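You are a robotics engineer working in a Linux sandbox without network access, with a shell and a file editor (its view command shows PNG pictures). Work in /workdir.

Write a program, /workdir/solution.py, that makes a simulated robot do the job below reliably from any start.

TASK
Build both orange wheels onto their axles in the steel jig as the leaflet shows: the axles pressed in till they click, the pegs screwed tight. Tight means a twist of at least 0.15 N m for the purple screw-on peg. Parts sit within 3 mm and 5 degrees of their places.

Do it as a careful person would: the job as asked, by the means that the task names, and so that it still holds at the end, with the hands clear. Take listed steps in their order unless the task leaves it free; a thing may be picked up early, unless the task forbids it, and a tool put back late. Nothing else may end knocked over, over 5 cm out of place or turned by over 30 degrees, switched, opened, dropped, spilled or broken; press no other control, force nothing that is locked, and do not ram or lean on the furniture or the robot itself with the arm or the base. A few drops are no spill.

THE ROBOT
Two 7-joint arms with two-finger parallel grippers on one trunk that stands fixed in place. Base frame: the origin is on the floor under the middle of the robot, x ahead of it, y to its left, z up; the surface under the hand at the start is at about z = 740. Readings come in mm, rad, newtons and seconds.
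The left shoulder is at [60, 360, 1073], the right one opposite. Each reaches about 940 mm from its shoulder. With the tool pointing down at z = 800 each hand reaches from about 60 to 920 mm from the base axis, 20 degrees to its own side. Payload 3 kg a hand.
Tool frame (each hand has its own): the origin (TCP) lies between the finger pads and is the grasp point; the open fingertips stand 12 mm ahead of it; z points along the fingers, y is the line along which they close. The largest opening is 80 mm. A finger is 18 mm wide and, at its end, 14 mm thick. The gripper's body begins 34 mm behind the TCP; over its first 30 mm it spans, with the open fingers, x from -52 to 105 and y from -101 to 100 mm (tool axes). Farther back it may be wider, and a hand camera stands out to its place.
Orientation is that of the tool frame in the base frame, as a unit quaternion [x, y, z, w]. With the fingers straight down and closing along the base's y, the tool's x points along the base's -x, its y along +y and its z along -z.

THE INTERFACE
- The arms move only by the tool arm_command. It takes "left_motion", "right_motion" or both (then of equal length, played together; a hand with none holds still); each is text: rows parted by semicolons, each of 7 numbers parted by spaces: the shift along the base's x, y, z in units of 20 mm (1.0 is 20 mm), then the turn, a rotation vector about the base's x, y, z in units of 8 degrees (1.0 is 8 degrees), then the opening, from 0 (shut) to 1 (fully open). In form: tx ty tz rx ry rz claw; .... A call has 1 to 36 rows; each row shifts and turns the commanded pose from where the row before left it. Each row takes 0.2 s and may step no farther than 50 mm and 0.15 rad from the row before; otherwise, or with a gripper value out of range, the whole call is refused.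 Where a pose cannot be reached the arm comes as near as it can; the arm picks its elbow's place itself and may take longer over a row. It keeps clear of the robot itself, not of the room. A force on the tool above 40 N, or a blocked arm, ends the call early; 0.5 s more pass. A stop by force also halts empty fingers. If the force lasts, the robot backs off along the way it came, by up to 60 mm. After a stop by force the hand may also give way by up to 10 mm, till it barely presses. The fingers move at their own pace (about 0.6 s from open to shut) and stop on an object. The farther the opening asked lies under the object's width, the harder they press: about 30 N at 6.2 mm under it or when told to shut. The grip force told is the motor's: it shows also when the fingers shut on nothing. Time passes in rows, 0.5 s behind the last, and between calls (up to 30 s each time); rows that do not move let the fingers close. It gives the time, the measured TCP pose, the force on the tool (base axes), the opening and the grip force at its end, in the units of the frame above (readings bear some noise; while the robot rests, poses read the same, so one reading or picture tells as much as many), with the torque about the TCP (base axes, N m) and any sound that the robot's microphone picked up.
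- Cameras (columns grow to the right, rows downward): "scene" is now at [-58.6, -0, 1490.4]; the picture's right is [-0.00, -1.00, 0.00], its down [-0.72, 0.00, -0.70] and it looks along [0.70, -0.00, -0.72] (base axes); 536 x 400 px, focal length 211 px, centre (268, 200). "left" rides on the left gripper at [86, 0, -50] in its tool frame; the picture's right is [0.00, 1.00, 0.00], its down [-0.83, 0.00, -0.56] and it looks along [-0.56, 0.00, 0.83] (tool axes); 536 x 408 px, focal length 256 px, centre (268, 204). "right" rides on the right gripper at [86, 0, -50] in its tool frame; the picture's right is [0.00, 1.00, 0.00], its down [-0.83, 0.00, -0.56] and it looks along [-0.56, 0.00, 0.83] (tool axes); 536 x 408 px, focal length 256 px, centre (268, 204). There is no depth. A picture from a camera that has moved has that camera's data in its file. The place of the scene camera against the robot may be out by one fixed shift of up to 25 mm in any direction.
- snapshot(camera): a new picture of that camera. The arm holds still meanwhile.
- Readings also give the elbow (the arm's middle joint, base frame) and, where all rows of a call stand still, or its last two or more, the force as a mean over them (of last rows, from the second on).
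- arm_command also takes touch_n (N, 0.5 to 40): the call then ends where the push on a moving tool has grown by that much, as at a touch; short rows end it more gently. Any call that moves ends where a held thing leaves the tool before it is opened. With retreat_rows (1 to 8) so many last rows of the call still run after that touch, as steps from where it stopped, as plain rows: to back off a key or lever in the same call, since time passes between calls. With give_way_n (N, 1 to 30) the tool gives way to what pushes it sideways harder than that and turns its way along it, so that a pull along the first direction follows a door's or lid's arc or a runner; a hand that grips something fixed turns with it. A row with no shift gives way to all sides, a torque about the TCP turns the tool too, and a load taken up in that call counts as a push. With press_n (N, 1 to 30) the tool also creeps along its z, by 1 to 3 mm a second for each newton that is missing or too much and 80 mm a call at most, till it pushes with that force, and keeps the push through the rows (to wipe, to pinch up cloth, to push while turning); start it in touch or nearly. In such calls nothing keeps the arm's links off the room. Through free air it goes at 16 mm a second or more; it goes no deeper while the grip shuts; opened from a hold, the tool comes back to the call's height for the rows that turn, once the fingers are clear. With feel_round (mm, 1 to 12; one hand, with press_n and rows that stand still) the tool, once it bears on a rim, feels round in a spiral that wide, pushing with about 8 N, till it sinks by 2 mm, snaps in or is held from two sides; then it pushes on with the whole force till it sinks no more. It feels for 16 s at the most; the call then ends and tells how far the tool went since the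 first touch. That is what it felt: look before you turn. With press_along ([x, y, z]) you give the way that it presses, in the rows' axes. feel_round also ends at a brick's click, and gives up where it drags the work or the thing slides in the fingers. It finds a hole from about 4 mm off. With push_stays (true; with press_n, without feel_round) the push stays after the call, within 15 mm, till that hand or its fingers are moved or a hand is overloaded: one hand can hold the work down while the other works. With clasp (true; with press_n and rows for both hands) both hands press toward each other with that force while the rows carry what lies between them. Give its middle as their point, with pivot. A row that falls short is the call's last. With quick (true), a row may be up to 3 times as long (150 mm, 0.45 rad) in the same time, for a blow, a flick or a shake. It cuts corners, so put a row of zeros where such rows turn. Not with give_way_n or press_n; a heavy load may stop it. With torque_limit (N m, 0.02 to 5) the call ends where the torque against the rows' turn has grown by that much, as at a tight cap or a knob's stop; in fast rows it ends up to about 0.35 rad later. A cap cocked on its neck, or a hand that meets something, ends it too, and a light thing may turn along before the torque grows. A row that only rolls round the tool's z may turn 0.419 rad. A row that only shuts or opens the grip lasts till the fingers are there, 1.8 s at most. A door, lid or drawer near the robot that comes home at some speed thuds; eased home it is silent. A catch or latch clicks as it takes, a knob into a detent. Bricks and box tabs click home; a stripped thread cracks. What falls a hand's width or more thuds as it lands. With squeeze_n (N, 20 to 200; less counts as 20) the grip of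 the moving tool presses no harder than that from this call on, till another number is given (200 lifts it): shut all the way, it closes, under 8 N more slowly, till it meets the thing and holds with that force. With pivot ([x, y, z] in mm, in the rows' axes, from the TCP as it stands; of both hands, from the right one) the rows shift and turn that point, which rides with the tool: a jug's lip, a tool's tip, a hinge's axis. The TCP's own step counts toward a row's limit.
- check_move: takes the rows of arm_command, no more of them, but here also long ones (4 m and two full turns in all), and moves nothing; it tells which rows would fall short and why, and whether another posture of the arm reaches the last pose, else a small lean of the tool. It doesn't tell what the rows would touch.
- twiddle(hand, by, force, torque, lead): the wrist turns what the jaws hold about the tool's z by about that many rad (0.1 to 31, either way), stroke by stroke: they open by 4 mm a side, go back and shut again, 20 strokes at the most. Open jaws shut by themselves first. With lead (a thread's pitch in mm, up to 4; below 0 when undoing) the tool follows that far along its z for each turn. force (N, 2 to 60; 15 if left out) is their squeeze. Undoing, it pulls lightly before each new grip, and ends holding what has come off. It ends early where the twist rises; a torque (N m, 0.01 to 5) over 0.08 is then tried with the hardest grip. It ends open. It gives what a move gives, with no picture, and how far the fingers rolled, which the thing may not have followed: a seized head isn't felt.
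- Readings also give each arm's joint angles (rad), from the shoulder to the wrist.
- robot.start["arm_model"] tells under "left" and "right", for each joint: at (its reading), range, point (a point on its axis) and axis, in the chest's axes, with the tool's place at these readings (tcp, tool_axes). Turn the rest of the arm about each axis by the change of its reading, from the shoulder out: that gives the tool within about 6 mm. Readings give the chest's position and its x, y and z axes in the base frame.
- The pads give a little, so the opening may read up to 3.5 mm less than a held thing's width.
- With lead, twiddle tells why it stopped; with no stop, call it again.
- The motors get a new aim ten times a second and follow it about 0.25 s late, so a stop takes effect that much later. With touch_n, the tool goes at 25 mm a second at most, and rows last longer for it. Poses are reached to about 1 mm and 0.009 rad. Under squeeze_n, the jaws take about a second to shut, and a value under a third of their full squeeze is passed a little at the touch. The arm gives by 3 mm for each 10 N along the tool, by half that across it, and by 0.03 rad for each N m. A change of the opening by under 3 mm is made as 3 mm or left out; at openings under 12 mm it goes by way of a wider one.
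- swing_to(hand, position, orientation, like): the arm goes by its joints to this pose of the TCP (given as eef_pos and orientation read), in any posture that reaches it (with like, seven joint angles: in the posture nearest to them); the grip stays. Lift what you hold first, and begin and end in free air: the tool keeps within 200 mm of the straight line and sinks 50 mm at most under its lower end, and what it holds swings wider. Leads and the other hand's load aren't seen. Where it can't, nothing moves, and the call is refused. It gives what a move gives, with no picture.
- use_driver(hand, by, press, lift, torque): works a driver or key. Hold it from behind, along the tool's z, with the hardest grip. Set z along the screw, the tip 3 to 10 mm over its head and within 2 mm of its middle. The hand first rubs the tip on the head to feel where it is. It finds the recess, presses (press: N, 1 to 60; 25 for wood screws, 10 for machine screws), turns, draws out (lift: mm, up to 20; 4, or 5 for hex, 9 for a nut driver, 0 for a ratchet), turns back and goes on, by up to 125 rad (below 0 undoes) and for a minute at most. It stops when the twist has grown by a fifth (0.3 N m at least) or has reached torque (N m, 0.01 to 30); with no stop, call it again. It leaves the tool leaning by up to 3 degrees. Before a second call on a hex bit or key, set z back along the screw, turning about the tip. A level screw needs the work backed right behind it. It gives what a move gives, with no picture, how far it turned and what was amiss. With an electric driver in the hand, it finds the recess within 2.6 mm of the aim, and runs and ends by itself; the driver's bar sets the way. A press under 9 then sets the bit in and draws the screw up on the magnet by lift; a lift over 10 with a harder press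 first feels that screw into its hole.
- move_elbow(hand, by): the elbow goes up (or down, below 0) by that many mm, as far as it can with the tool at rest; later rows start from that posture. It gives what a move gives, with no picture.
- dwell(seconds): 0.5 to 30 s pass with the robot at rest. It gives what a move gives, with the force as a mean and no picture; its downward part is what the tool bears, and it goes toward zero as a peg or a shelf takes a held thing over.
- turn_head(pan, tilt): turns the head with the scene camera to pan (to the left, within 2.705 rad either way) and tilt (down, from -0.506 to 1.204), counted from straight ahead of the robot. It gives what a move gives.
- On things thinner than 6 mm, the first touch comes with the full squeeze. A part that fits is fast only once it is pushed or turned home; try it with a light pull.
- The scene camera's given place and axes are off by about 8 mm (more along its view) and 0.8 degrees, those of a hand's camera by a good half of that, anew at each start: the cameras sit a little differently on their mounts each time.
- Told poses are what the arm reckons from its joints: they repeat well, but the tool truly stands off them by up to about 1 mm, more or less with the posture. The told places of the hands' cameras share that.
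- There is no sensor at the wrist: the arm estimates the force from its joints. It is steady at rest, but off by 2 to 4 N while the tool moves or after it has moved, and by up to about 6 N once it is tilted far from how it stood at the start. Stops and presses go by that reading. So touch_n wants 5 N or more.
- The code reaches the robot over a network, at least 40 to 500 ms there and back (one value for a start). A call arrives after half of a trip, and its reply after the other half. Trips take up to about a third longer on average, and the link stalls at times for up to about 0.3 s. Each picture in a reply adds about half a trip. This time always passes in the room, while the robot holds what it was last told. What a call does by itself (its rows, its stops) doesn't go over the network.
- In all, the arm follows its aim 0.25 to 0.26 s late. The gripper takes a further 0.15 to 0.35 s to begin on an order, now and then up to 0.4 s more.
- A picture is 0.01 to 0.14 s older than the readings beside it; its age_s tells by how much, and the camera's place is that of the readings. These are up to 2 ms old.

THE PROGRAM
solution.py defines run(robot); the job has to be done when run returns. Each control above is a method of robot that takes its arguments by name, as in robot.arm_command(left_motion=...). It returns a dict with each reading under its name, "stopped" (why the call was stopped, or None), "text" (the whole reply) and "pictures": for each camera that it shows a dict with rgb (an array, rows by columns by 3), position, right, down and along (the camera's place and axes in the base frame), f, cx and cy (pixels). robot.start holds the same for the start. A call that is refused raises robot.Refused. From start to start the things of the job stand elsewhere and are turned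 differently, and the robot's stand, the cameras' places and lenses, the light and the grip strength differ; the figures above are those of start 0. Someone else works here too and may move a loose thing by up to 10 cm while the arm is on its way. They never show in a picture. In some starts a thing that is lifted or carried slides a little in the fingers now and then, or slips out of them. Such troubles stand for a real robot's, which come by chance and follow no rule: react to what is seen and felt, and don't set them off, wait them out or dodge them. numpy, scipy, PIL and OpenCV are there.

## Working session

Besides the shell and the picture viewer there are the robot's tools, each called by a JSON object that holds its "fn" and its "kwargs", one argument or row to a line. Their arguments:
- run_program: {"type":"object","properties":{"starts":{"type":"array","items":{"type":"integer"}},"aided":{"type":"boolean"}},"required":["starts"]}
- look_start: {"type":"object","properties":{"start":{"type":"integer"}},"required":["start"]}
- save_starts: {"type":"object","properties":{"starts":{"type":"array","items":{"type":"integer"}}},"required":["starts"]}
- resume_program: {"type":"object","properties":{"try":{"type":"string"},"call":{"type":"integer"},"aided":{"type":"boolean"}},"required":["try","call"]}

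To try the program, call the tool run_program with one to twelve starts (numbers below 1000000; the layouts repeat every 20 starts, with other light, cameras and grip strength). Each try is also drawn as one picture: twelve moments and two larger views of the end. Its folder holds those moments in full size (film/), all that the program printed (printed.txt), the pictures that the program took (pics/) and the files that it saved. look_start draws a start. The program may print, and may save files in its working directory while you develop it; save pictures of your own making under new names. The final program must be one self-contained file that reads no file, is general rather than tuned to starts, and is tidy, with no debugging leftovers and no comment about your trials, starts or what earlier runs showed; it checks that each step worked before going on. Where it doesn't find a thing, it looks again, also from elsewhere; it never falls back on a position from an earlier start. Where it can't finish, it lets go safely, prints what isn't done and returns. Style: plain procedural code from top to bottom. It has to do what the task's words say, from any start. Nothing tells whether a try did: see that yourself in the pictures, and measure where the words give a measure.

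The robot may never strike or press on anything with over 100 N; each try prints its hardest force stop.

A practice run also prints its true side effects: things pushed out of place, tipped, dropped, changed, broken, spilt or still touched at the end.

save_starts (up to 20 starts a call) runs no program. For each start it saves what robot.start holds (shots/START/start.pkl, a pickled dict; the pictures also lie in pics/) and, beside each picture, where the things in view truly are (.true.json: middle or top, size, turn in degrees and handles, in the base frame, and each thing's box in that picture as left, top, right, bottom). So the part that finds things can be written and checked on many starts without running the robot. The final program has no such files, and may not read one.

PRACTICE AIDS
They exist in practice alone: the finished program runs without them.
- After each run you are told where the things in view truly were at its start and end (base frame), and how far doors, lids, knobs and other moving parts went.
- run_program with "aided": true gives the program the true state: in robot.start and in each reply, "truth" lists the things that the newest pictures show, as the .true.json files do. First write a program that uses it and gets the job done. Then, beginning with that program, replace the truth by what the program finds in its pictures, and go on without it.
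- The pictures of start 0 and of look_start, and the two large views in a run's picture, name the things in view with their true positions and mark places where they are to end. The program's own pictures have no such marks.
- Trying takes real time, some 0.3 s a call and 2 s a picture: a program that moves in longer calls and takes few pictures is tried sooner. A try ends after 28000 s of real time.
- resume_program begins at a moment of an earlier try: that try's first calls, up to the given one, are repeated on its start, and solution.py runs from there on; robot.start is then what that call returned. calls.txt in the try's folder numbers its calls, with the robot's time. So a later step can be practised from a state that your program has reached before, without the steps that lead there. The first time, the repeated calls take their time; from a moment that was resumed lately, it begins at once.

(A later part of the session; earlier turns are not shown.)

```bash
cd /workdir/dev && sed -n 1,460p main.py
```

```text
"""Builds both wheels onto their axles in the jig, step by step as the leaflet shows.

The hand cameras find the kit. Each axle is pressed into the socket of its colour till it clicks, and
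takes a spacer, a bearing, the core tube, the wheel, a bearing and a spacer; then its peg is screwed tight.

Lengths are in mm and angles in rad, in the base frame unless said otherwise.
"""
import contextlib
import itertools

import cv2
import numpy as np
from scipy.optimize import least_squares
from scipy.spatial.transform import Rotation as Rot

X, Y, Z = np.eye(3)
DEG = np.pi / 180
RANDOM = np.random.default_rng(0)

# ---------------------------------------------------------------------------------------------
# The robot
# ---------------------------------------------------------------------------------------------
SIDE = {"left": 1, "right": -1}
OTHER = {"left": "right", "right": "left"}
SHOULDER = np.array([60., 360., 1073.])
WRIST = 207             # behind the TCP
WRIST_OFFSET = 88       # of the forearm's end from the tool's axis
UPPER_ARM, FOREARM = 327, 393
FOREARM_CRANK = 12 * DEG
FOLDED, REACH = 260, 693        # least and most from the shoulder to the forearm's end
EASY_RANGE = (.55, .9, .55, .99, .65, .97)      # the share of each joint's range that is taken to be safe
TABLE = 740             # roughly; it is measured later
FINGERTIP = 12          # ahead of the TCP
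PALM = 29               # how far behind the TCP the tip of an axle may come
PARKED = (-170, 320, 170)       # where a hand waits, as by_board takes it
HANDS_APART = 245
# The hand as boxes (x, y, z from and to, in tool axes). The first two are on both sides and move with the opening.
HAND = np.array([
    [-9, 0, -6, 9, 15, 12],             # pads
    [-10, 8, -34, 10, 30, -8],          # fingers
    [-35, -101, -110, 35, 101, -34],    # palm
    [-52, -32, -80, 105, 32, -34],      # camera and its bracket
    [-70, -70, -300, 70, 70, -120],     # wrist
    [9, -8, -34, 38, 8, -16],           # what the camera has to see through
], float)

# ---------------------------------------------------------------------------------------------
# The kit
# ---------------------------------------------------------------------------------------------
BOARD_THICK, PLATE_THICK = 12, 12
JIG = [(40, 130, PLATE_THICK), (51, 30, 8), (20, 141, 8)]       # plate and cleats: half width, half length, height
SOCKET_DEPTH, HEAD_THICK, HUB_PROUD = 7, 8, 4.2
SHAFT = 4               # radius of an axle
THREAD_PITCH, THREAD_LEAD_IN = 1.25, 3.5
TWIST = .3              # N m, well over what counts as tight

# Every part is a body of revolution about its middle; its axis points up once it is built in.
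#   size:  radius and half height
#   grip:  width between the pads, and how far under the part's top the TCP goes
#   body:  cylinders as they look (radius, foot, top, cue);  tyre: radii of a torus
#   rings: circles on the faces (radius, height, cue), seen from above if their height is over 0
#   map:   the map of a view that tells the part from what is round it; the cue of an edge
#          is 1 where that map is higher inside the edge, and -1 where it is higher outside
#   sure:  the likeness from which on the part counts as seen;  sunk: the same in its holder
KINDS = {
    "silver axle": dict(size=(6.5, 30.5), grip=(8, 26), map="grey", sure=.37, sunk=.15, rings=[],
                        body=[(3.8, 17, 30, 1), (3.79, -22.5, 17, .4), (6.3, -30.5, -22.5, .2)]),
    "black axle": dict(size=(6.5, 36.5), grip=(8, 26), map="dark", sure=.55, sunk=.45, rings=[],
                       body=[(3.8, -28.5, 35, 1), (6.4, -36.5, -28.5, 1)]),
    "gold spacer": dict(size=(8, 4.5), grip=(16, 1), map="gold", sure=.65, body=[(7.7, -4.1, 5, 1)],
                        rings=[(4.1, 4.3, 0), (4.1, -3.9, 0)]),
    "red spacer": dict(size=(8, 7.5), grip=(16, 6), map="red", sure=.65, body=[(7.7, -7.1, 8, 1)],
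                       rings=[(4.1, 7.3, 0), (4.1, -6.9, 0)]),
    "bearing": dict(size=(11, 3.5), grip=(22, -1), map="blue", sure=.6, body=[(10.8, -3.3, 3.3, 0)],
                    rings=[(9.2, 3.45, 1), (6.05, 3.45, -1), (9.2, -3.45, 1), (6.05, -3.45, -1)]),
    "core tube": dict(size=(6, 5), grip=(12, 2), map="shine", sure=.65, body=[(5.85, -5.2, 5.2, 0)],
                      rings=[(4.1, 4.6, -1), (4.1, -4.6, -1)]),
    "wheel": dict(size=(55, 12), grip=(31, HUB_PROUD - FINGERTIP), map="orange", sure=.65, body=[],
                  tyre=(43, 11.3), rings=[(39.3, 11.8, -1), (39.3, -11.8, -1)]),
    "peg": dict(size=(17.5, 23), grip=(35, 14), map="purple", sure=.65, body=[(17.2, -23, 23, 1)],
                rings=[(13.2, 22.5, 0), (4.5, -23, 0)]),
    "silver socket": dict(size=(13, 9), map="shine", sure=.55, body=[(12.6, -9, 9, 0)], rings=[(6.8, 8.4, -1)]),
    "black socket": dict(size=(13, 9), map="dark", sure=.7, body=[(12.6, -9, 9, 1)], rings=[(6.8, 8.4, 0)]),
    "holder": dict(size=(13, 8), map="shine", sure=.7, body=[(12.4, -8, 8, 0), (4, 8, 52, 0)],
                   rings=[(7.3, 8, -1)]),
    "pin": dict(size=(7, 7)),
    "wide pin": dict(size=(10, 7)),
}
# How high over the board a thing's middle is while it waits on its pin or stands in its place.
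WAITING = {"wheel": 22, "bearing": 11.5, "gold spacer": 12.5, "red spacer": 15.5, "core tube": 13,
           "holder": 8, "black socket": 21, "silver socket": 21}
# Colours in the plane of log(R/G) and log(B/G), as seen from that of the wood: direction and
# half width in degrees, and the distances between which they fade in.
HUES = {"red": (10, 24, .3, .8), "purple": (74, 28, .2, .7), "blue": (122, 17, .45, .85),
        "orange": (-42, 24, .2, .6), "gold": (-80, 17, .15, .5)}

# ---------------------------------------------------------------------------------------------
# What is known so far
# ---------------------------------------------------------------------------------------------
NOW = {}        # the robot, its newest readings, how many axles have clicked in, how often it has run into something
ARMS = {}       # for each hand: the pose and opening last commanded, and the part that it holds
MOUNT = {}      # for each hand: how its camera sits, and how wood looks to it
BOARD = {}      # the board's place, axes and extent, points on the jig, and the first views
THINGS = []     # everything found, each with its kind, place and axis


class Trouble(Exception):
    """A step did not go as planned."""


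def unit(a):
    return a / np.maximum(np.linalg.norm(a, axis=-1, keepdims=True), 1e-9)


def ramp(x, zero, one):
    return np.clip((x - zero) / (one - zero), 0, 1)


def wrap(angle):
    return (angle + np.pi) % (2 * np.pi) - np.pi


def heading(yaws):
    return np.c_[np.cos(yaws), np.sin(yaws), 0 * yaws]


def apart(a, b):
    """Level distance."""
    return np.linalg.norm(np.subtract(a, b)[..., :2], axis=-1)


def at_height(place, z):
    return np.r_[place[:2], z]


def swing(a, b):
    """The shortest turn that takes direction a to direction b."""
    return Rot.from_rotvec(unit(np.cross(a, b)) * np.arctan2(np.linalg.norm(np.cross(a, b)), a @ b))


def is_two_sided(kind):
    """Whether a part may go on either way up."""
    return kind != "peg" and "axle" not in kind


def is_plain(kind):
    """Whether a thing has no colour to tell it by."""
    return KINDS[kind]["map"] not in HUES


def under(kind, upright):
    """How far a part reaches under its middle; upright is the upward part of its axis."""
    level = np.sqrt(np.maximum(1 - upright ** 2, 0))
    if kind == "wheel":
        return KINDS[kind]["tyre"][0] * level + KINDS[kind]["size"][1]
    return np.max([r * level - z * upright for r, *ends, _ in KINDS[kind]["body"] for z in ends], axis=0)


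def hull(kind, place, axis):
    """Points on the outside of a thing."""
    radius, half = KINDS[kind]["size"]
    angles = np.linspace(0, 2 * np.pi, 6 + int(radius / 2), endpoint=False)
    disc = np.vstack([np.zeros(3)] + [heading(angles) * r for r in np.arange(radius, 0, -20)])
    points = np.vstack([disc + Z * z for z in np.linspace(-half, half, 2 + int(half / 10))])
    if "axle" in kind:                  # only its head is that wide
        points[len(disc):, :2] *= SHAFT / radius
    return place + swing(Z, axis).apply(points)


def add_thing(kind, place, axis=Z, loose=False):
    """Notes a thing, which is loose if nothing holds it.

    Unseen are places where it did not show, missed are those where it surely is not, hindered are failed grips.
    """
    THINGS.append(dict(kind=kind, place=place, axis=axis, loose=loose, lost=False, stack=None, home=place,
                       unseen=[], missed=[], hindered=[]))
    return THINGS[-1]


def all_of(kind):
    return [thing for thing in THINGS if thing["kind"] == kind]


# ---------------------------------------------------------------------------------------------
# Pictures
# ---------------------------------------------------------------------------------------------
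def blur(image, sigma):
    return cv2.GaussianBlur(image, (0, 0), sigma)


def sample(image, pixels):
    return cv2.remap(image, pixels.astype(np.float32), None, cv2.INTER_LINEAR)


def read_picture(hand, picture, tcp, turn, gap):
    """A view: maps of the colours and edges in a picture, with the pose of the hand that took it."""
    logs = np.log(blur(picture["rgb"].astype(np.float32), .7) + 12)
    told = Rot.from_matrix(np.array([picture[k] for k in ("right", "down", "along")]).T)
    mount = MOUNT.setdefault(hand, dict(tcp=told.inv().apply(tcp - picture["position"]), turn=np.zeros(3),
                                        wood=np.median(logs[:220, 100:-100], (0, 1))))
    view = dict(hand=hand, tcp=tcp, turn=turn, gap=gap, told=told, f=picture["f"],
                centre=np.array([picture["cx"], picture["cy"]]) - .5)
    logs -= mount["wood"]
    red, blue = logs[..., 0] - logs[..., 1], logs[..., 2] - logs[..., 1]
    hue, strength = np.degrees(np.arctan2(blue, red)), np.hypot(red, blue)
    for name, (middle, width, faint, full) in HUES.items():
        view[name] = ramp(abs(hue - middle), width + 4, width - 4) * ramp(strength, faint, full)
    view["shine"] = 1.5 * logs.mean(2)
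    view["dark"] = ramp(logs.max(2), -.2, -1.)
    view["grey"] = np.tanh(2.5 * ramp(blue - red, .08, .6))
    view["grey"] *= 1 - np.maximum.reduce([view["blue"], view["purple"], view["dark"]])
    view["odd"] = ramp(abs(view["shine"] - blur(view["shine"], 5)), .15, .45)
    across, down = cv2.Scharr(logs, -1, 1, 0) / 32, cv2.Scharr(logs, -1, 0, 1) / 32
    slope = np.sqrt((across ** 2 + down ** 2).sum(2) + .04 ** 2)
    view["edge"] = np.dstack([(across ** 2 - down ** 2).sum(2), 2 * (across * down).sum(2)])
    view["edge"] /= (slope * (slope + .15))[..., None]
    place_camera(view)
    return view


def place_camera(view):
    """Puts a view's camera where its mount says, and masks the fingers and the picture's border."""
    mount = MOUNT[view["hand"]]
    view["axes"] = (view["told"] * Rot.from_rotvec(mount["turn"])).as_matrix()
    view["eye"] = view["tcp"] - view["axes"] @ mount["tcp"]
    view["free"] = np.pad(np.ones_like(view["dark"][3:-3, 3:-3]), 3)
    for profile in ([(-1, 11), (15, 11), (-1, -7), (15, -7)], [(8, -6), (17, -6), (21, -27), (33, -27)]):
        for side in (1, -1):
            corners = [(x, side * (view["gap"] / 2 + y), z) for x in (-9, 9) for y, z in profile]
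            blot(view["free"], project(view, view["tcp"] + view["turn"].apply(corners)))


def blot(image, pixels):
    cv2.fillConvexPoly(image, cv2.convexHull(np.clip(pixels, -2000, 2000).astype(np.int32)), 0)


def project(view, points):
    seen = (points - view["eye"]) @ view["axes"]
    return seen[..., :2] / np.maximum(seen[..., 2:], 1) * view["f"] + view["centre"]


def cast(view, pixels, height):
    """Where the rays of these pixels come down to that height."""
    rays = np.c_[(pixels - view["centre"]) / view["f"], np.ones(len(pixels))] @ view["axes"].T
    return view["eye"] + rays * (height - view["eye"][2]) / np.minimum(rays[:, 2:], -.01)


def outline(view, kind, places, axes):
    """For each pose of a part: pixels on its edges and on its axis, outward normals, what shows, and the cues."""
    shape = KINDS[kind]
    height = ((view["eye"] - places) * axes).sum(1, keepdims=True)
    front = view["eye"] - places - height * axes
    far = np.linalg.norm(front, axis=1, keepdims=True) + 1e-9
    frames = np.stack([front / far, np.cross(axes, front / far), axes], 1)
    angles = np.linspace(0, 2 * np.pi, 48 if kind == "wheel" else 24, endpoint=False)
    curves = []

    def pixels(r, angle, z):
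        local = np.stack(np.broadcast_arrays(r * np.cos(angle), r * np.sin(angle), z), -1)
        return project(view, places[:, None] + local @ frames)

    def add(points, along, inside, shows, cue):
        normals = along[..., ::-1] * (1, -1)
        normals *= np.sign((normals * (points - inside)).sum(-1, keepdims=True))
        shows, cue, _ = np.broadcast_arrays(shows, cue, points[..., 0])
        curves.append((*np.broadcast_arrays(points, inside), normals, shows, cue))

    def add_circle(r, z, shows, cue):
        points = pixels(r, angles, z)
        add(points, (np.roll(points, -1, 1) - np.roll(points, 1, 1)) / 2, points.mean(1, keepdims=True), shows, cue)

    for r, foot, top, cue in shape["body"]:
        near = far * np.cos(angles) > r
        for z, facing in ((foot, height < foot), (top, height > top)):
            if sum(z in ends and wide >= r for wide, *ends, _ in shape["body"]) == 1:
                add_circle(r, z, near | facing, (near ^ facing) * cue)
        levels = np.linspace(foot, top, 2 * int(np.clip(2 * (top - foot) / r, 4, 16)) + 1)[1::2]
        for angle in np.arccos(np.minimum(r / far, 1)) * [[[1]], [[-1]]]:
            points = pixels(r, angle, levels)
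            add(points, np.gradient(points, axis=1), pixels(0, angle, levels), far > r, cue)
    for r, z, cue in shape["rings"]:
        add_circle(r, z, (height - z) * z > 0, cue)
    if kind == "wheel":
        r, thick = shape["tyre"]
        out, up = far * np.cos(angles) - r, abs(height)
        graze = np.arctan2(up, out) - np.arccos(np.minimum(thick / np.hypot(out, up), 1))
        add_circle(r + thick * np.cos(graze), thick * np.sin(graze) * np.sign(height), True, 1)
    return [np.concatenate(column, 1) for column in zip(*curves)]


def likeness(views, kind, places, axes=Z):
    """How well the views bear out a part at each of these poses: 0 not at all, over 1 very well."""
    places, axes = np.broadcast_arrays(np.atleast_2d(places), axes)
    if len(places) > 300:
        return np.concatenate([likeness(views, kind, places[k:k + 300], axes[k:k + 300])
                               for k in range(0, len(places), 300)])
    total, seen = np.zeros((2, len(places)))
    for view in views:
        some = (abs(project(view, places) - view["centre"]) < view["centre"] + 10).all(1)
        if not some.any():
            continue
        points, middles, normals, shows, cues = outline(view, kind, places[some], axes[some])
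        length = np.linalg.norm(normals, axis=-1) * shows + 1e-9
        weight = length * sample(view["free"], points)
        normals = unit(normals)
        nx, ny = normals[..., 0], normals[..., 1]
        edge = sample(view["edge"], points)
        edge = edge[..., 0] * (nx * nx - ny * ny) + edge[..., 1] * 2 * nx * ny
        image = view[KINDS[kind]["map"]]
        if kind == "silver axle":       # it is grey along its crest only
            beside = [sample(image, middles + k * (points - middles)) for k in (1.4, -1.4)]
            step = sample(image, middles) - np.maximum(*beside)
        else:
            steps = [sample(image, points - k * normals) - sample(image, points + k * normals) for k in (1, 2)]
            step = np.tanh(sum(steps) / 2)
        if kind == "core tube":         # when it lies, its side shows as a grey patch
            middle = project(view, places[some])[:, None]
            inner, outer = (sample(view["grey"], middle + k * (points - middle)) for k in (.4, 1.6))
            edge += .6 * np.maximum(0, (inner - outer).mean(1, keepdims=True)) * (1 - axes[some, 2:] ** 2)
        total[some] += (edge * weight).sum(1) / length.sum(1)
        total[some] += (step * weight * cues).sum(1) / ((length * abs(cues)).sum(1) + 1)
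        seen[some] += weight.sum(1) / length.sum(1)
    return total / np.maximum(seen, .6 * min(len(views), 3 if "axle" in kind else 2))


def climb(score, seeds, spread, count=64, rounds=9):
    """Random search for the highest score, from the best of the seeds on. Gives the point and its score."""
    best = np.atleast_2d(seeds).astype(float)
    best = best[np.argsort(-score(best))[:3]]
    middle, shape = best[0], np.diag(spread).astype(float)
    for k in range(rounds):
        tried = np.vstack([best, middle + RANDOM.normal(size=(count * (1 if k else 3), len(middle))) @ shape.T])
        scores = score(tried)
        elite = tried[np.argsort(-scores)[:count // 8]]
        best, middle = elite[:3], elite.mean(0)
        shape = np.linalg.cholesky(np.cov(elite.T) + .15 * shape @ shape.T + 1e-12 * np.eye(len(middle)))
    return best[0], scores.max()


# ---------------------------------------------------------------------------------------------
# Finding things in views
# ---------------------------------------------------------------------------------------------
def may_stand(kind, places):
    """Where a thing may be: not in a known one, and if it is plain, among the others."""
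    free, among = np.ones(len(places), bool), np.full(len(places), not is_plain(kind))
    for thing in THINGS:
        free &= apart(places, thing["place"]) > KINDS[thing["kind"]]["size"][0] + 3
        among |= (apart(places, thing["place"]) < 160) & (not thing["loose"])
    return free & among


def spot(views, kind, height, most):
    """The places of upright things with their middle at that height, the likeliest first."""
    radius, sure = KINDS[kind]["size"][0], KINDS[kind]["sure"]
    pitch = 1.2 + radius / 25
    seeds = []
    for view in views:
        hint = blur(view[KINDS[kind]["map"].replace("shine", "odd")], radius * .7) * view["free"]
        places = cast(view, np.argwhere(hint[::2, ::2] > .08)[:, ::-1] * 2., height)
        seeds.append(places[apart(places, view["eye"]) < 1.9 * (view["eye"][2] - height)])
    seeds = np.unique(np.round(np.vstack(seeds) / pitch), axis=0) * (pitch, pitch, 0) + Z * height
    seeds = seeds[may_stand(kind, seeds)]
    scores, found = likeness(views, kind, seeds), []
    while len(found) < most + 2 and scores.max(initial=0) > sure / 2:
        found.append(fit_level(views, kind, seeds[scores.argmax()], pitch / 2))
        scores[apart(seeds, seeds[scores.argmax()]) < 2 * radius + 5] = 0
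    return [place for place, score in sorted(found, key=lambda f: -f[1]) if score > sure][:most]


def fit_level(views, kind, place, spread):
    """The best place at the same height for an upright thing, and its likeness there."""
    seeds = RANDOM.normal(size=(int(10 + 60 * spread ** 2), 2)) * spread
    offset, score = climb(lambda xy: likeness(views, kind, place + xy @ [X, Y]), seeds, (.7, .7), 32, 6)
    return place + offset @ [X, Y], score


def ground(places, doubt):
    """The height of the table, the board or the jig's plate: near an edge the lower (doubt -1) or the higher (1)."""
    on_board = overhang(places).max(-1) < 25 * doubt
    on_plate = (abs((places - BOARD["plate"]) @ BOARD["axes"].T)[..., :2] - JIG[0][:2]).max(-1) < 3 * doubt
    return BOARD["place"][2] - BOARD_THICK * ~on_board + PLATE_THICK * on_plate


def fit_pose(views, kind, places, axes, settled=.04):
    """The best pose of a loose part from these guesses on, with its likeness; settled favours a square rest."""

    def score(poses):
        places, axes = poses[:, :3], unit(poses[:, 3:])
        over = places[:, 2] - under(kind, axes[:, 2]) - [ground(places, doubt) for doubt in (-1, 1)]
        square = np.exp(-(np.sin(2 * np.arccos(np.clip(axes[:, 2], -1, 1))) / .15) ** 2)
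        resting = np.exp(-(abs(over).min(0) / 1.5) ** 2)
        return likeness(views, kind, places, axes) + settled * (square + resting - 2) - ramp(over[0], -2, -20)

    pose, best = climb(score, np.c_[places, axes], (1.5, 1.5, 1.5, .07, .07, .07), 96, 12)
    place, axis = pose[:3], unit(pose[3:])
    if score(np.r_[place, -axis][None])[0] > best + 1e-6 or (is_two_sided(kind) and axis[2] < 0):
        axis = -axis
    return place, Z if axis[2] > np.cos(4 * DEG) and kind != "wheel" else axis, best


def blobs(view, part):
    """Pixels where something like that part shows, and where nothing known explains it."""
    kind, board = part["kind"], BOARD["place"][2]
    hint = view[KINDS[kind]["map"]]
    ground = cast(view, np.indices(hint.shape)[::-1].reshape(2, -1).T, board).reshape(hint.shape + (3,))
    if is_plain(kind):                  # then whatever the first views did not show will do
        before = min(BOARD["views"], key=lambda old: np.linalg.norm(old["eye"] - view["eye"]))
        hint = np.max([view[name] - sample(cv2.dilate(before[name], np.ones((5, 5))), project(before, ground))
                       for name in ("grey", "odd", "dark")], axis=0, initial=0)
    hint = hint * view["free"] * (apart(ground, view["eye"]) < 1.9 * (view["eye"][2] - board))
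    spared = "holder" if "axle" in kind else None
    for thing in THINGS:
        if thing is not part and (thing["kind"] == kind or (is_plain(kind) and thing["kind"] != spared)):
            blot(hint, project(view, hull(thing["kind"], np.zeros(3), thing["axis"]) * 1.2 + thing["place"]))
    wide = KINDS[kind]["size"][0] * view["f"] / (view["eye"][2] - board)
    hint = blur(hint, .7 * wide)
    peaks = np.argwhere((hint > .04) & (hint == cv2.dilate(hint, np.ones((2 * int(wide) + 9,) * 2))))
    return sorted(peaks[:, ::-1], key=lambda p: -hint[p[1], p[0]])[:4]


def find_loose(views, part):
    """The likeliest pose of a part anywhere in the newest of the views: place, axis and likeness."""
    kind = part["kind"]
    count = 8000 if "axle" in kind else 2000
    radius, half = KINDS[kind]["size"]
    best = (part["place"], part["axis"], 0)
    tilts = [0, 30, 55, 90] if is_two_sided(kind) else [0, 20, 75, 90, 105]
    tilts = {"wheel": [0, 15], "peg": [0, 90, 180]}.get(kind, tilts)
    ruled_out = part["missed"] + [thing["place"] for thing in all_of(kind) if thing is not part]
    for pixel, tilt in itertools.product(blobs(views[-1], part), tilts):
        tilt = (tilt + RANDOM.normal(size=(count, 1)) * (10 if tilt % 90 else 2)) * DEG
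        axes = np.sin(tilt) * heading(RANDOM.uniform(0, 2 * np.pi, count)) + np.cos(tilt) * Z
        floors = RANDOM.choice([-BOARD_THICK, 0, 0, PLATE_THICK] * 6 + [*range(2, 20, 2), *range(16, 75, 7)], count)
        heights = BOARD["place"][2] + floors + under(kind, axes[:, 2])
        shown = axes * RANDOM.uniform(-1, 1, (count, 1)) * max(0, half - radius)
        places = cast(views[-1], pixel[None], heights[:, None] + shown[:, 2:]) - shown
        places += RANDOM.normal(size=(count, 2)) @ [X, Y] * (1 + radius / 7)
        found = fit_pose(views, kind, places, axes, .15 if kind == "core tube" else .04)
        if found[2] > best[2] and all(np.linalg.norm(found[0] - place) > 1.5 * radius for place in ruled_out):
            best = found
    return best


def find_pads(views):
    """Sets where a hand's camera sits, from the dark finger pads in its views."""
    # Edges of a pad (y counts from its face): from, to, and a step from the dark side to the light one.
    edges = np.array([[(8.1, 9.5, -5.7), (8.1, 9.5, 10), (0, .5, 0)],
                      [(-8.1, 8.05, -5.7), (8.1, 8.05, -5.7), (0, .6, 0)],
                      [(8.1, 1, 10), (8.1, 9.5, 10), (0, 0, .6)],
                      [(-8.1, 1, -5.7), (-8.1, 8, -5.7), (0, 0, -.5)]])
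    along = np.linspace(.08, .92, 8)[:, None, None]

    def shade(view, tcps, side, step):
        points = edges[:, 0] * (1 - along) + edges[:, 1] * along + step * edges[:, 2] + Y * view["gap"] / 2
        seen = tcps[:, None] + view["turn"].apply(points.reshape(-1, 3) * (1, side, 1)) @ view["axes"]
        return sample(view["shine"], seen[..., :2] / seen[..., 2:] * view["f"] + view["centre"])

    def contrast(tcps, step):
        return sum(np.tanh((shade(view, tcps, side, step) - shade(view, tcps, side, -step)) / 2).mean(1)
                   for view in views for side in (1, -1))
```

```bash
cd /workdir/dev && sed -n 460,930p main.py
```

```text
                   for view in views for side in (1, -1))

    mount = MOUNT[views[0]["hand"]]
    seeds = np.vstack([mount["tcp"], mount["tcp"] + RANDOM.normal(size=(12000, 3)) * (5, 5, 10)])
    rough, _ = climb(lambda tcps: contrast(tcps, 3), seeds, (1, 1, 2))
    mount["tcp"], _ = climb(lambda tcps: contrast(tcps, 1), rough, (.7, .7, 1.5), 96, 12)
    for view in views:
        place_camera(view)


def calibrate(views, board):
    """Turns a hand's camera till its views agree on where the coloured parts are. Gives the board's height."""
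    mount = MOUNT[views[0]["hand"]]
    find_pads(views)
    marks = [(view, kind, place, project(view, place[None])) for view in views
             for kind in ("bearing", "gold spacer", "red spacer", "wheel")
             for place in spot([view], kind, board + WAITING[kind], 2)]
    same = np.array([[a[1] == b[1] and apart(a[2], b[2]) < 20 for b in marks] for a in marks], float)
    if same.sum() < len(marks) + 8:
        raise Trouble("too few parts show to set the camera by")

    def misfit(x):
        mount["turn"] = x[:3]
        for view in views:
            place_camera(view)
        places = np.vstack([cast(view, pixel, x[3] + WAITING[kind]) for view, kind, _, pixel in marks])
        far = np.linalg.norm(places - [mark[0]["eye"] for mark in marks], axis=1, keepdims=True)
        scatter = (places - same @ places / same.sum(1, keepdims=True)) * 180 / far
        return np.r_[scatter.ravel(), x[:3] * 25, (x[3] - board) / 20]

    best = least_squares(misfit, np.r_[mount["turn"], board], loss="soft_l1", f_scale=.3, x_scale=(.01, .01, .01, 1)).x
    misfit(best)
    return best[3]


# ---------------------------------------------------------------------------------------------
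# Moving
# ---------------------------------------------------------------------------------------------
def reading(hand, name):
    return np.array(NOW["readings"][f"{hand}_{name}"], float)


def pose_of(hand):
    return reading(hand, "eef_pos"), Rot.from_quat(reading(hand, "orientation"))


def note(reply):
    """Keeps the readings of a reply. Gives why the call was stopped, or an empty text."""
    NOW["readings"] = reply
    heard, stopped = str(reply.get("heard")), reply["stopped"] or ""
    NOW["clicks"] += ("snap" in heard or "click" in heard) - ("pop" in heard)
    NOW["knocks"] += "passed its limit" in stopped or "blocked" in stopped
    return stopped


def look(hand):
    picture = NOW["robot"].snapshot(camera=hand)["pictures"][hand]
    return read_picture(hand, picture, *pose_of(hand), reading(hand, "finger_gap"))


def pointing(yaw, lean=0):
    """Fingers down, turned by yaw about the vertical; the hand leans to its camera's side."""
    return Rot.from_euler("yz", (np.pi - lean, yaw))


def outward(hand, place):
    """The direction from the shoulder to a place, as a yaw."""
    return np.arctan2(place[1] - SHOULDER[1] * SIDE[hand], place[0] - SHOULDER[0])


def unfold(hand, place, turn):
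    """A pose as seven numbers: place, tilt as a rotation vector, and yaw within the range of the wrist."""
    tilt = swing(-Z, turn.apply(Z))
    closing = (tilt.inv() * turn).apply(Y)
    middle = outward(hand, place) - SIDE[hand] * 45 * DEG
    return np.r_[place, tilt.as_rotvec(), middle + wrap(np.arctan2(-closing[0], closing[1]) - middle)]


def move(hand, poses, step=45, rest=0, **guard):
    """Goes through poses (place, turn, opening). Gives why it was stopped, or an empty text."""
    arm, rows, length = ARMS[hand], [], 0
    for place, turn, gap in poses:
        start, end = unfold(hand, arm["place"], arm["turn"]), unfold(hand, place, turn)
        offset, tilt, yaw = np.split(end - start, [3, 6])
        count = int(max(np.linalg.norm(offset) / step, (np.linalg.norm(tilt) + abs(yaw[0])) / .14)) + 1
        way = np.linspace(start, end, count + 1)
        turns = Rot.from_rotvec(way[:, 3:6]) * Rot.from_rotvec(way[:, 6:] * Z) * pointing(0)
        spins = (turns[1:] * turns[:-1].inv()).as_rotvec()
        rows += [np.r_[offset / count / 20, spin / (8 * DEG), gap / 80] for spin in spins]
        length += np.linalg.norm(offset)
        arm.update(place=np.array(place, float), turn=turn, gap=gap, parked=False)
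    rows += [np.r_[np.zeros(6), arm["gap"] / 80]] * rest
    for k in range(0, len(rows), 36):
        text = "; ".join(" ".join(f"{value:.5f}" for value in row) for row in rows[k:k + 36])
        stopped = note(NOW["robot"].arm_command(**{f"{hand}_motion": text}, **guard))
        if stopped:
            break
    if stopped or "press_n" in guard:
        forget_aim(hand)
    elif length > 10 and not guard:
        correct_aim(hand)
    if arm["load"] and ("left the tool" in stopped or reading(hand, "finger_gap") < 3):
        arm["load"]["part"].update(place=arm["place"], lost=True)
        arm["load"] = None
        raise Trouble("it slipped out of the fingers")
    return stopped


def forget_aim(hand):
    """After a stop or a press, only the measured pose tells what is commanded."""
    place, turn = pose_of(hand)
    ARMS[hand].update(place=place, turn=turn, trust=0)


def correct_aim(hand):
    """Rows count from the commanded pose, so each free move is used to know that one better."""
    arm = ARMS[hand]
    place, turn = pose_of(hand)
    askew = (turn * arm["turn"].inv()).as_rotvec()
    arm["short"] = max(np.linalg.norm(place - arm["place"]), 80 * np.linalg.norm(askew)) - (0 if arm["trust"] else 12)
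    arm["trust"] = 1 if arm["short"] > 3 else min(arm["trust"] + 1, 10)
    arm["place"] = arm["place"] + (place - arm["place"]) / arm["trust"]
    arm["turn"] = Rot.from_rotvec(askew / arm["trust"]) * arm["turn"]


def shift(hand, by, **how):
    arm = ARMS[hand]
    return move(hand, [(arm["place"] + by, arm["turn"], arm["gap"])], **how)


def set_jaws(hand, gap):
    ARMS[hand]["gap"] = gap
    shift(hand, 0)


def press(hand, force, **how):
    """Pushes straight down, then takes the push off again."""
    move(hand, [], rest=2 if how else 5, press_n=force, press_along=[0, 0, -1], **how)
    shift(hand, Z * (0 if how else .4 * force))
    forget_aim(hand)


def boxes(gap):
    """The boxes of the hand at that opening."""
    spread = np.zeros_like(HAND)
    spread[:2, [1, 4]] = gap / 2
    return HAND + spread


def corners(gap):
    """The corners of the hand's solid boxes, eight for each, in tool axes."""
    return np.array([(box[x], side * box[4], box[z]) for box in boxes(gap)[:-1]
                     for x in (0, 3) for side in (1, -1) for z in (2, 5)])


def obstacles(part=None, stack=None):
    """Points on all known things but that part and what belongs to that stack."""
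    things = [thing for thing in THINGS if thing is not part and not thing["lost"]]
    return np.vstack([BOARD.get("jig", np.zeros(3))] + [hull(thing["kind"], thing["place"], thing["axis"])
                     for thing in things if stack is None or thing["stack"] is not stack])


def round_about(part):
    """Points on what is near a part; also under it, for the hand comes straight down."""
    points = obstacles(part)
    points = np.vstack([points[apart(points, part["place"]) < 220] - Z * down for down in (0, 25, 50)])
    return np.vstack([np.zeros(3), points[points[:, 2] > BOARD["place"][2] - BOARD_THICK]])


def clearances(place, turn, gap, points):
    """How near each box of the hand comes to the points."""
    local = turn.inv().apply(points - place).T
    local[1] = abs(local[1])
    low, high = np.split(boxes(gap)[..., None], 2, axis=1)
    return np.maximum(low - local, local - high).max(1).min(1)


def room(place, turn, gap, points):
    """How near the solid parts of the hand come to the points."""
    return clearances(place, turn, gap, points)[:-1].min()


def unwind(hand):
    """If the joints have wandered far from their middle, lifts the hand and swings back to the first posture."""
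    robot = NOW["robot"]
    low, high = np.array(robot.start["arm_model"][hand]["range"]).T
    used = abs(2 * reading(hand, "joint angles") - low - high) / (high - low)
    if (used[:6] > EASY_RANGE).any():
        shift(hand, Z * max(0, TABLE + 260 - ARMS[hand]["place"][2]))
        place, turn, joints = (robot.start[f"{hand}_{name}"] for name in ("eef_pos", "orientation", "joint angles"))
        with contextlib.suppress(robot.Refused):
            note(robot.swing_to(hand=hand, position=place, orientation=turn, like=joints))
            forget_aim(hand)


def travel(hand, place, turn, gap=None, rest=2):
    """Goes up, across over everything on the way, and down to a pose."""
    arm, load = ARMS[hand], ARMS[hand]["load"]
    gap = arm["gap"] if gap is None else gap
    points = obstacles(load and load["part"])
    outside = corners(gap)
    if load:
        outside = np.vstack([outside, hull(load["part"]["kind"], load["place"], load["axis"])])
    for margin in (15, 60):
        unwind(hand)
        way = np.linspace(arm["place"], place, 20)
        tops = points[apart(points[:, None], way).min(1) < 125, 2]
        hang = max(-posture.apply(outside)[:, 2].min() for posture in (arm["turn"], turn))
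        height = max(arm["place"][2], place[2], tops.max(initial=TABLE + 50) + hang + margin)
        poses = [(at_height(arm["place"], height), arm["turn"], arm["gap"]), (at_height(place, height), turn, gap),
                 (place, turn, gap)]
        stopped = move(hand, poses, 35 if load else 45, rest)
        if not stopped and arm["short"] < 6:
            return
        if "blocked" in stopped:
            break
    raise Trouble("the arm does not get there")


def park(hand):
    if not ARMS[hand]["parked"]:
        travel(hand, *by_board(hand, *PARKED), rest=1)
        ARMS[hand]["parked"] = True


def by_board(hand, ahead, aside, up, yaw=0, lean=0):
    """A pose given from midway between the wheels, mirrored for the right hand; angles in degrees."""
    return (BOARD["place"] + np.array([ahead, aside * SIDE[hand], up]) @ BOARD["axes"],
            pointing(BOARD["yaw"] + yaw * DEG * SIDE[hand], lean * DEG))


def hand_for(place):
    return "left" if (place - BOARD["place"]) @ BOARD["axes"][1] > 0 else "right"


def overhang(points):
    """How far points lie beyond the board's far, left, near and right edge."""
    local = ((points - BOARD["place"]) @ BOARD["axes"].T)[..., :2]
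    return np.concatenate([local - BOARD["high"], BOARD["low"] - local], -1)


def strain(hand, place, turn):
    """How hard a pose is on the arm: by its reach, and by the bend and the twist of the wrist."""
    fingers = turn.apply(Z)
    arm = place - WRIST * fingers - SHOULDER * (1, SIDE[hand], 1)
    arm -= WRIST_OFFSET * unit(arm - fingers * (arm @ fingers))
    stretch = np.linalg.norm(arm)
    spread = np.arccos(min(1, (FOREARM ** 2 + stretch ** 2 - UPPER_ARM ** 2) / (2 * FOREARM * stretch)))
    pitch = np.arcsin(arm[2] / stretch) - spread - FOREARM_CRANK
    bend = fingers @ (unit(arm * (1, 1, 0)) * np.sin(pitch) - Z * np.cos(pitch)) / DEG
    twist = (unfold(hand, place, turn)[6] - outward(hand, place)) / DEG
    return (10 * max(0, stretch - REACH) + 2 * max(0, FOLDED - stretch) + 3 * max(0, 8 - bend)
            + abs(twist) / 15 + 10 * max(0, abs(twist + 45 * SIDE[hand]) - 148))


def awkwardness(hand, place, turn, gap, points):
    """What speaks against a pose: the strain, and nearness to things, to the other hand and to what is not known."""
    body, wrist = place + turn.apply(corners(gap)[16:]), place - WRIST * turn.apply(Z)
    hard, clear = strain(hand, place, turn), clearances(place, turn, gap, points)
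    cost = hard + 3 * max(0, hard - 50) + 5 * max(0, 8 - clear.min()) + 250 * ramp(clear[:-1].min(), 3, 0)
    cost += 4 * max(0, HANDS_APART - apart([place, wrist], by_board(OTHER[hand], *PARKED)[0]).min())

    # Only over the board and on the robot's side of it is the room known to be free.
    beyond = overhang(body)
    over = body[:, 2] - BOARD["place"][2] + BOARD_THICK * (beyond.min(0).max() > 0)
    cost += 10 * max(0, 4 - over.min()) + max(0, overhang(wrist)[[0, 1, 3]].max())
    return cost + .25 * max(0, (beyond[:, [0, 1, 3]].max(1) - np.minimum(.7 * over, 110)).max())


# ---------------------------------------------------------------------------------------------
# Looking round
# ---------------------------------------------------------------------------------------------
# Poses to look from, as by_board takes them. The further ones are for what the first do not show.
FIRST_LOOKS = [(-270, 230, 240, 0, -15), (-150, 270, 190), (-90, 60, 150, -10), (-100, 250, 135, -50),
               (-90, 300, 140, 40)]
FURTHER_LOOKS = [(-130, 0, 260), (-20, 150, 200, 0, 10), (-50, 400, 230), (-220, 400, 200, 30),
                 (-260, 30, 170, -40, -15), (-150, 200, 160, 70), (-30, 300, 300, -20, 10)]


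def find_board():
    """Finds the board by the two wheels on it, from high up."""
    wheels = []
    for ahead, aside in ((540, 230), (660, 300), (460, 380)):
        for hand in SIDE:
            travel(hand, np.array([ahead, aside * SIDE[hand], TABLE + 350.]), pointing(0), 80)
            view = look(hand)
            find_pads([view])
            wheels += spot([view], "wheel", TABLE + BOARD_THICK + WAITING["wheel"], 2)
        wheels.sort(key=lambda place: place[1])
        if wheels and apart(wheels[0], wheels[-1]) > 200:
            left = unit(wheels[-1] - wheels[0])
            BOARD.update(place=at_height((wheels[0] + wheels[-1]) / 2, TABLE + BOARD_THICK),
                         axes=np.array([np.cross(left, Z), left, Z]), yaw=np.arctan2(-left[0], left[1]),
                         low=np.zeros(2), high=np.zeros(2), plate=np.zeros(3))
            return
    raise Trouble("the wheels are not to be seen")


def look_from(hand, where):
    """A view from that pose, or from as near to it as the arm gets."""
    park(OTHER[hand])
    with contextlib.suppress(Trouble):
        travel(hand, *by_board(hand, *where), 80)
    return look(hand)


def take_stock():
    """Sets both cameras, and finds all parts and the jig."""
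    views, heights = [], []
    for hand in SIDE:
        own = [look_from(hand, where) for where in FIRST_LOOKS]
        heights.append(calibrate(own, calibrate(own, BOARD["place"][2])))
        views += own
    BOARD.update(place=at_height(BOARD["place"], np.mean(heights)), views=views)

    further = [(hand, where) for where in FURTHER_LOOKS for hand in SIDE]
    for kind, count in (("wheel", 2), ("bearing", 4), ("gold spacer", 2), ("red spacer", 2), ("peg", 2),
                        ("black socket", 1), ("holder", 2), ("silver socket", 1), ("core tube", 2)):
        add_found(views, kind, count)
        while len(all_of(kind)) < count:
            if not further:
                raise Trouble(f"a {kind} is not to be seen")
            views.append(look_from(*further.pop(0)))
            add_found(views, kind, count)
    add_fixtures()

    def standing(kind, holder):
        return at_height(holder["place"], BOARD["place"][2] + KINDS[kind]["size"][1])

    holders = all_of("holder")
    holders.sort(key=lambda holder: likeness(views, "black axle", standing("black axle", holder))[0])
    for kind, holder in zip(("silver axle", "black axle"), holders):
        add_thing(kind, standing(kind, holder))


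def add_fixtures():
    """Notes the pins that the parts wait on, and the jig under the sockets."""
    for thing in THINGS[:]:
        if thing["kind"] in WAITING and "grip" in KINDS[thing["kind"]]:
            pin = "wide pin" if thing["kind"] in ("bearing", "wheel") else "pin"
            add_thing(pin, at_height(thing["home"], BOARD["place"][2] + KINDS[pin]["size"][1]))
    between = (all_of("silver socket")[0]["place"] + all_of("black socket")[0]["place"]) / 2
    grid = [(x, y, top) for wide, long, top in JIG
            for x in np.linspace(-wide, wide, wide // 5) for y in np.linspace(-long, long, long // 5)]
    BOARD["plate"] = at_height(between, BOARD["place"][2])
    BOARD["jig"] = BOARD["plate"] + grid @ BOARD["axes"]


def add_found(views, kind, count):
    """Adds the things of a kind that show in the views, up to that many in all. The board reaches round them."""
    if kind in WAITING:
        for place in spot(views, kind, BOARD["place"][2] + WAITING[kind], count - len(all_of(kind))):
            add_thing(kind, place)
            local = (BOARD["axes"] @ (place - BOARD["place"]))[:2]
            BOARD.update(low=np.minimum(BOARD["low"], local - 55), high=np.maximum(BOARD["high"], local + 55))
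        return
    for view in views * count:
        if len(all_of(kind)) < count:
            part = add_thing(kind, np.zeros(3), loose=True)
            others = [other for other in views if other is not view and other["hand"] == view["hand"]]
            part["place"], part["axis"], score = find_loose(others + [view], part)
            if score < KINDS[kind]["sure"]:
                THINGS.pop()


def seek(part):
    """Looks for a part that is not where it was, from the nearest places first."""
    kind, sure, views = part["kind"], KINDS[part["kind"]]["sure"], []
    looks = [(hand, where) for where in FIRST_LOOKS + FURTHER_LOOKS for hand in SIDE]
    detour = 300 if is_plain(kind) else 150
    looks.sort(key=lambda one: apart(by_board(one[0], *one[1])[0], part["place"]) + detour * (one[1] in FURTHER_LOOKS))
    rests = [(part["home"], 1)]
    if "axle" in kind:                  # it may have landed on the rim of its holder
        rests.append((part["home"] + Z * 2 * KINDS["holder"]["size"][1], 5))
    for hand, where in looks:
        views = views[-2:] + [look_from(hand, where)]
        if is_plain(kind) and len(views) < 3:
            continue
        back, at_home = max((fit_level(views, kind, *rest) for rest in rests), key=lambda found: found[1])
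        at_home *= all(apart(back, place) > 5 for place in part["missed"])
        place, axis, score = max(find_loose(views, part), (back, Z, at_home), key=lambda found: found[2])
        if "axle" in kind and at_home > max(KINDS[kind]["sunk"], score - .3):
            part.update(place=back, axis=Z, loose=False, lost=False)
            return
        if score > sure * (1.4 if len(views) < 2 else 1.15):
            hindered = part["hindered"] if apart(place, part["place"]) < 8 else []
            part.update(place=place, axis=axis, loose=True, lost=False, hindered=hindered)
            return
    raise Trouble(f"the {kind} is not to be seen")


def bare_places(hand):
    """The places in front of the board where the table shows barest."""
    places, points = [], obstacles(ARMS[hand]["load"]["part"])
    for ahead, aside in itertools.product((-90, -125), (60, 130, 200, 270)):
        place = by_board(hand, BOARD["low"][0] + ahead, aside, -BOARD_THICK)[0]
        patch = place + np.moveaxis(np.mgrid[-60:61:3, -60:61:3], 0, -1) @ [X, Y]
        bare = max(sample(view["free"] * (1 - view["odd"]), project(view, patch)).mean() for view in BOARD["views"])
        if apart(points, place).min() > 80:
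            places.append((place, bare))
    enough = min(.97, max((bare for _, bare in places), default=0))
    return [place for place, bare in places if bare >= enough]


# ---------------------------------------------------------------------------------------------
# Picking up and setting down
# ---------------------------------------------------------------------------------------------
def is_upright(part):
    return part["axis"][2] > .7


def is_lying(part):
    return bool(abs(part["axis"][2]) <= .7)


def opening(kind):
    return KINDS[kind]["grip"][0] + (5 if kind == "wheel" else 12)


def grip_pose(part, yaw, lean, offset):
    """The pose that grips a part across its axis, as deep as what it rests on allows.

    The offset takes the grip along an axle, or to the side of a ring.
    """
    kind, axis = part["kind"], part["axis"]
    along = KINDS[kind]["size"][1] - KINDS[kind]["grip"][1]
    closing = pointing(yaw).apply(Y)
    if is_lying(part):
        up, across = Z, unit(np.cross(axis, Z))
        closing = across if across @ closing > 0 else -across
        place = part["place"] + axis * (0 if is_two_sided(kind) else along + 3)
    else:
        up = axis * np.sign(axis[2])
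        closing, place = unit(closing - up * (closing @ up)), part["place"] + up * along
    place = place + offset * (np.cross(closing, up) if is_two_sided(kind) else axis)
    fingers = Rot.from_rotvec(-lean * closing).apply(-up)
    if kind == "wheel":
        floor = place @ up - FINGERTIP
    elif part["loose"]:
        floor = part["place"] @ up - under(kind, axis @ up) + (1.4 if is_lying(part) else 2)
    else:
        floor = BOARD["place"][2] + 2.5
    place = place + up * max(0, floor + FINGERTIP * np.cos(lean) + HAND[0, 3] * abs(np.sin(lean)) - place @ up)
    return place, Rot.from_matrix(np.c_[np.cross(closing, fingers), closing, fingers])


def grip_gaps(part):
    """The openings at which the fingers need room: by a loose part, also when they have closed."""
    return [opening(part["kind"])] + [KINDS[part["kind"]]["grip"][0]] * part["loose"]


def has_room(part, grip):
    points = round_about(part)
    return not part["loose"] or all(room(*grip_pose(part, *grip), gap, points) > 1 for gap in grip_gaps(part))


def plan_grip(hand, part, stack):
    """The best grip (yaw, lean and offset) and what speaks against it. A lying part is taken so as to stand it up."""
    kind, points = part["kind"], round_about(part)
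    leans = np.array([0, 4, 8, 12, 16, 20, 24, -8, -16, -24, -32, -39, -45]) * DEG
    goal = stack["place"] + Z * 35
    onward = {lean: abs(lean) / DEG + awkwardness(hand, goal, pointing(outward(hand, goal) + np.pi * (lean < 0), lean),
                                                 0, np.zeros((1, 3))) for lean in leans}

    def cost(grip):
        place, turn = grip_pose(part, *grip)
        held = turn.inv().apply(part["axis"])
        slants = np.arctan2([held[0], -held[0]], [-held[2], held[2]])[:1 + is_two_sided(kind)] / DEG
        later = onward[grip[1]] if is_upright(part) else (abs(slants) + 35 * (slants < 0)).min() / 2
        tried = sum(max(0, 40 - (turn * other.inv()).magnitude() / DEG) for other in part["hindered"])
        now = max(awkwardness(hand, place, turn, gap, points) for gap in grip_gaps(part))
```

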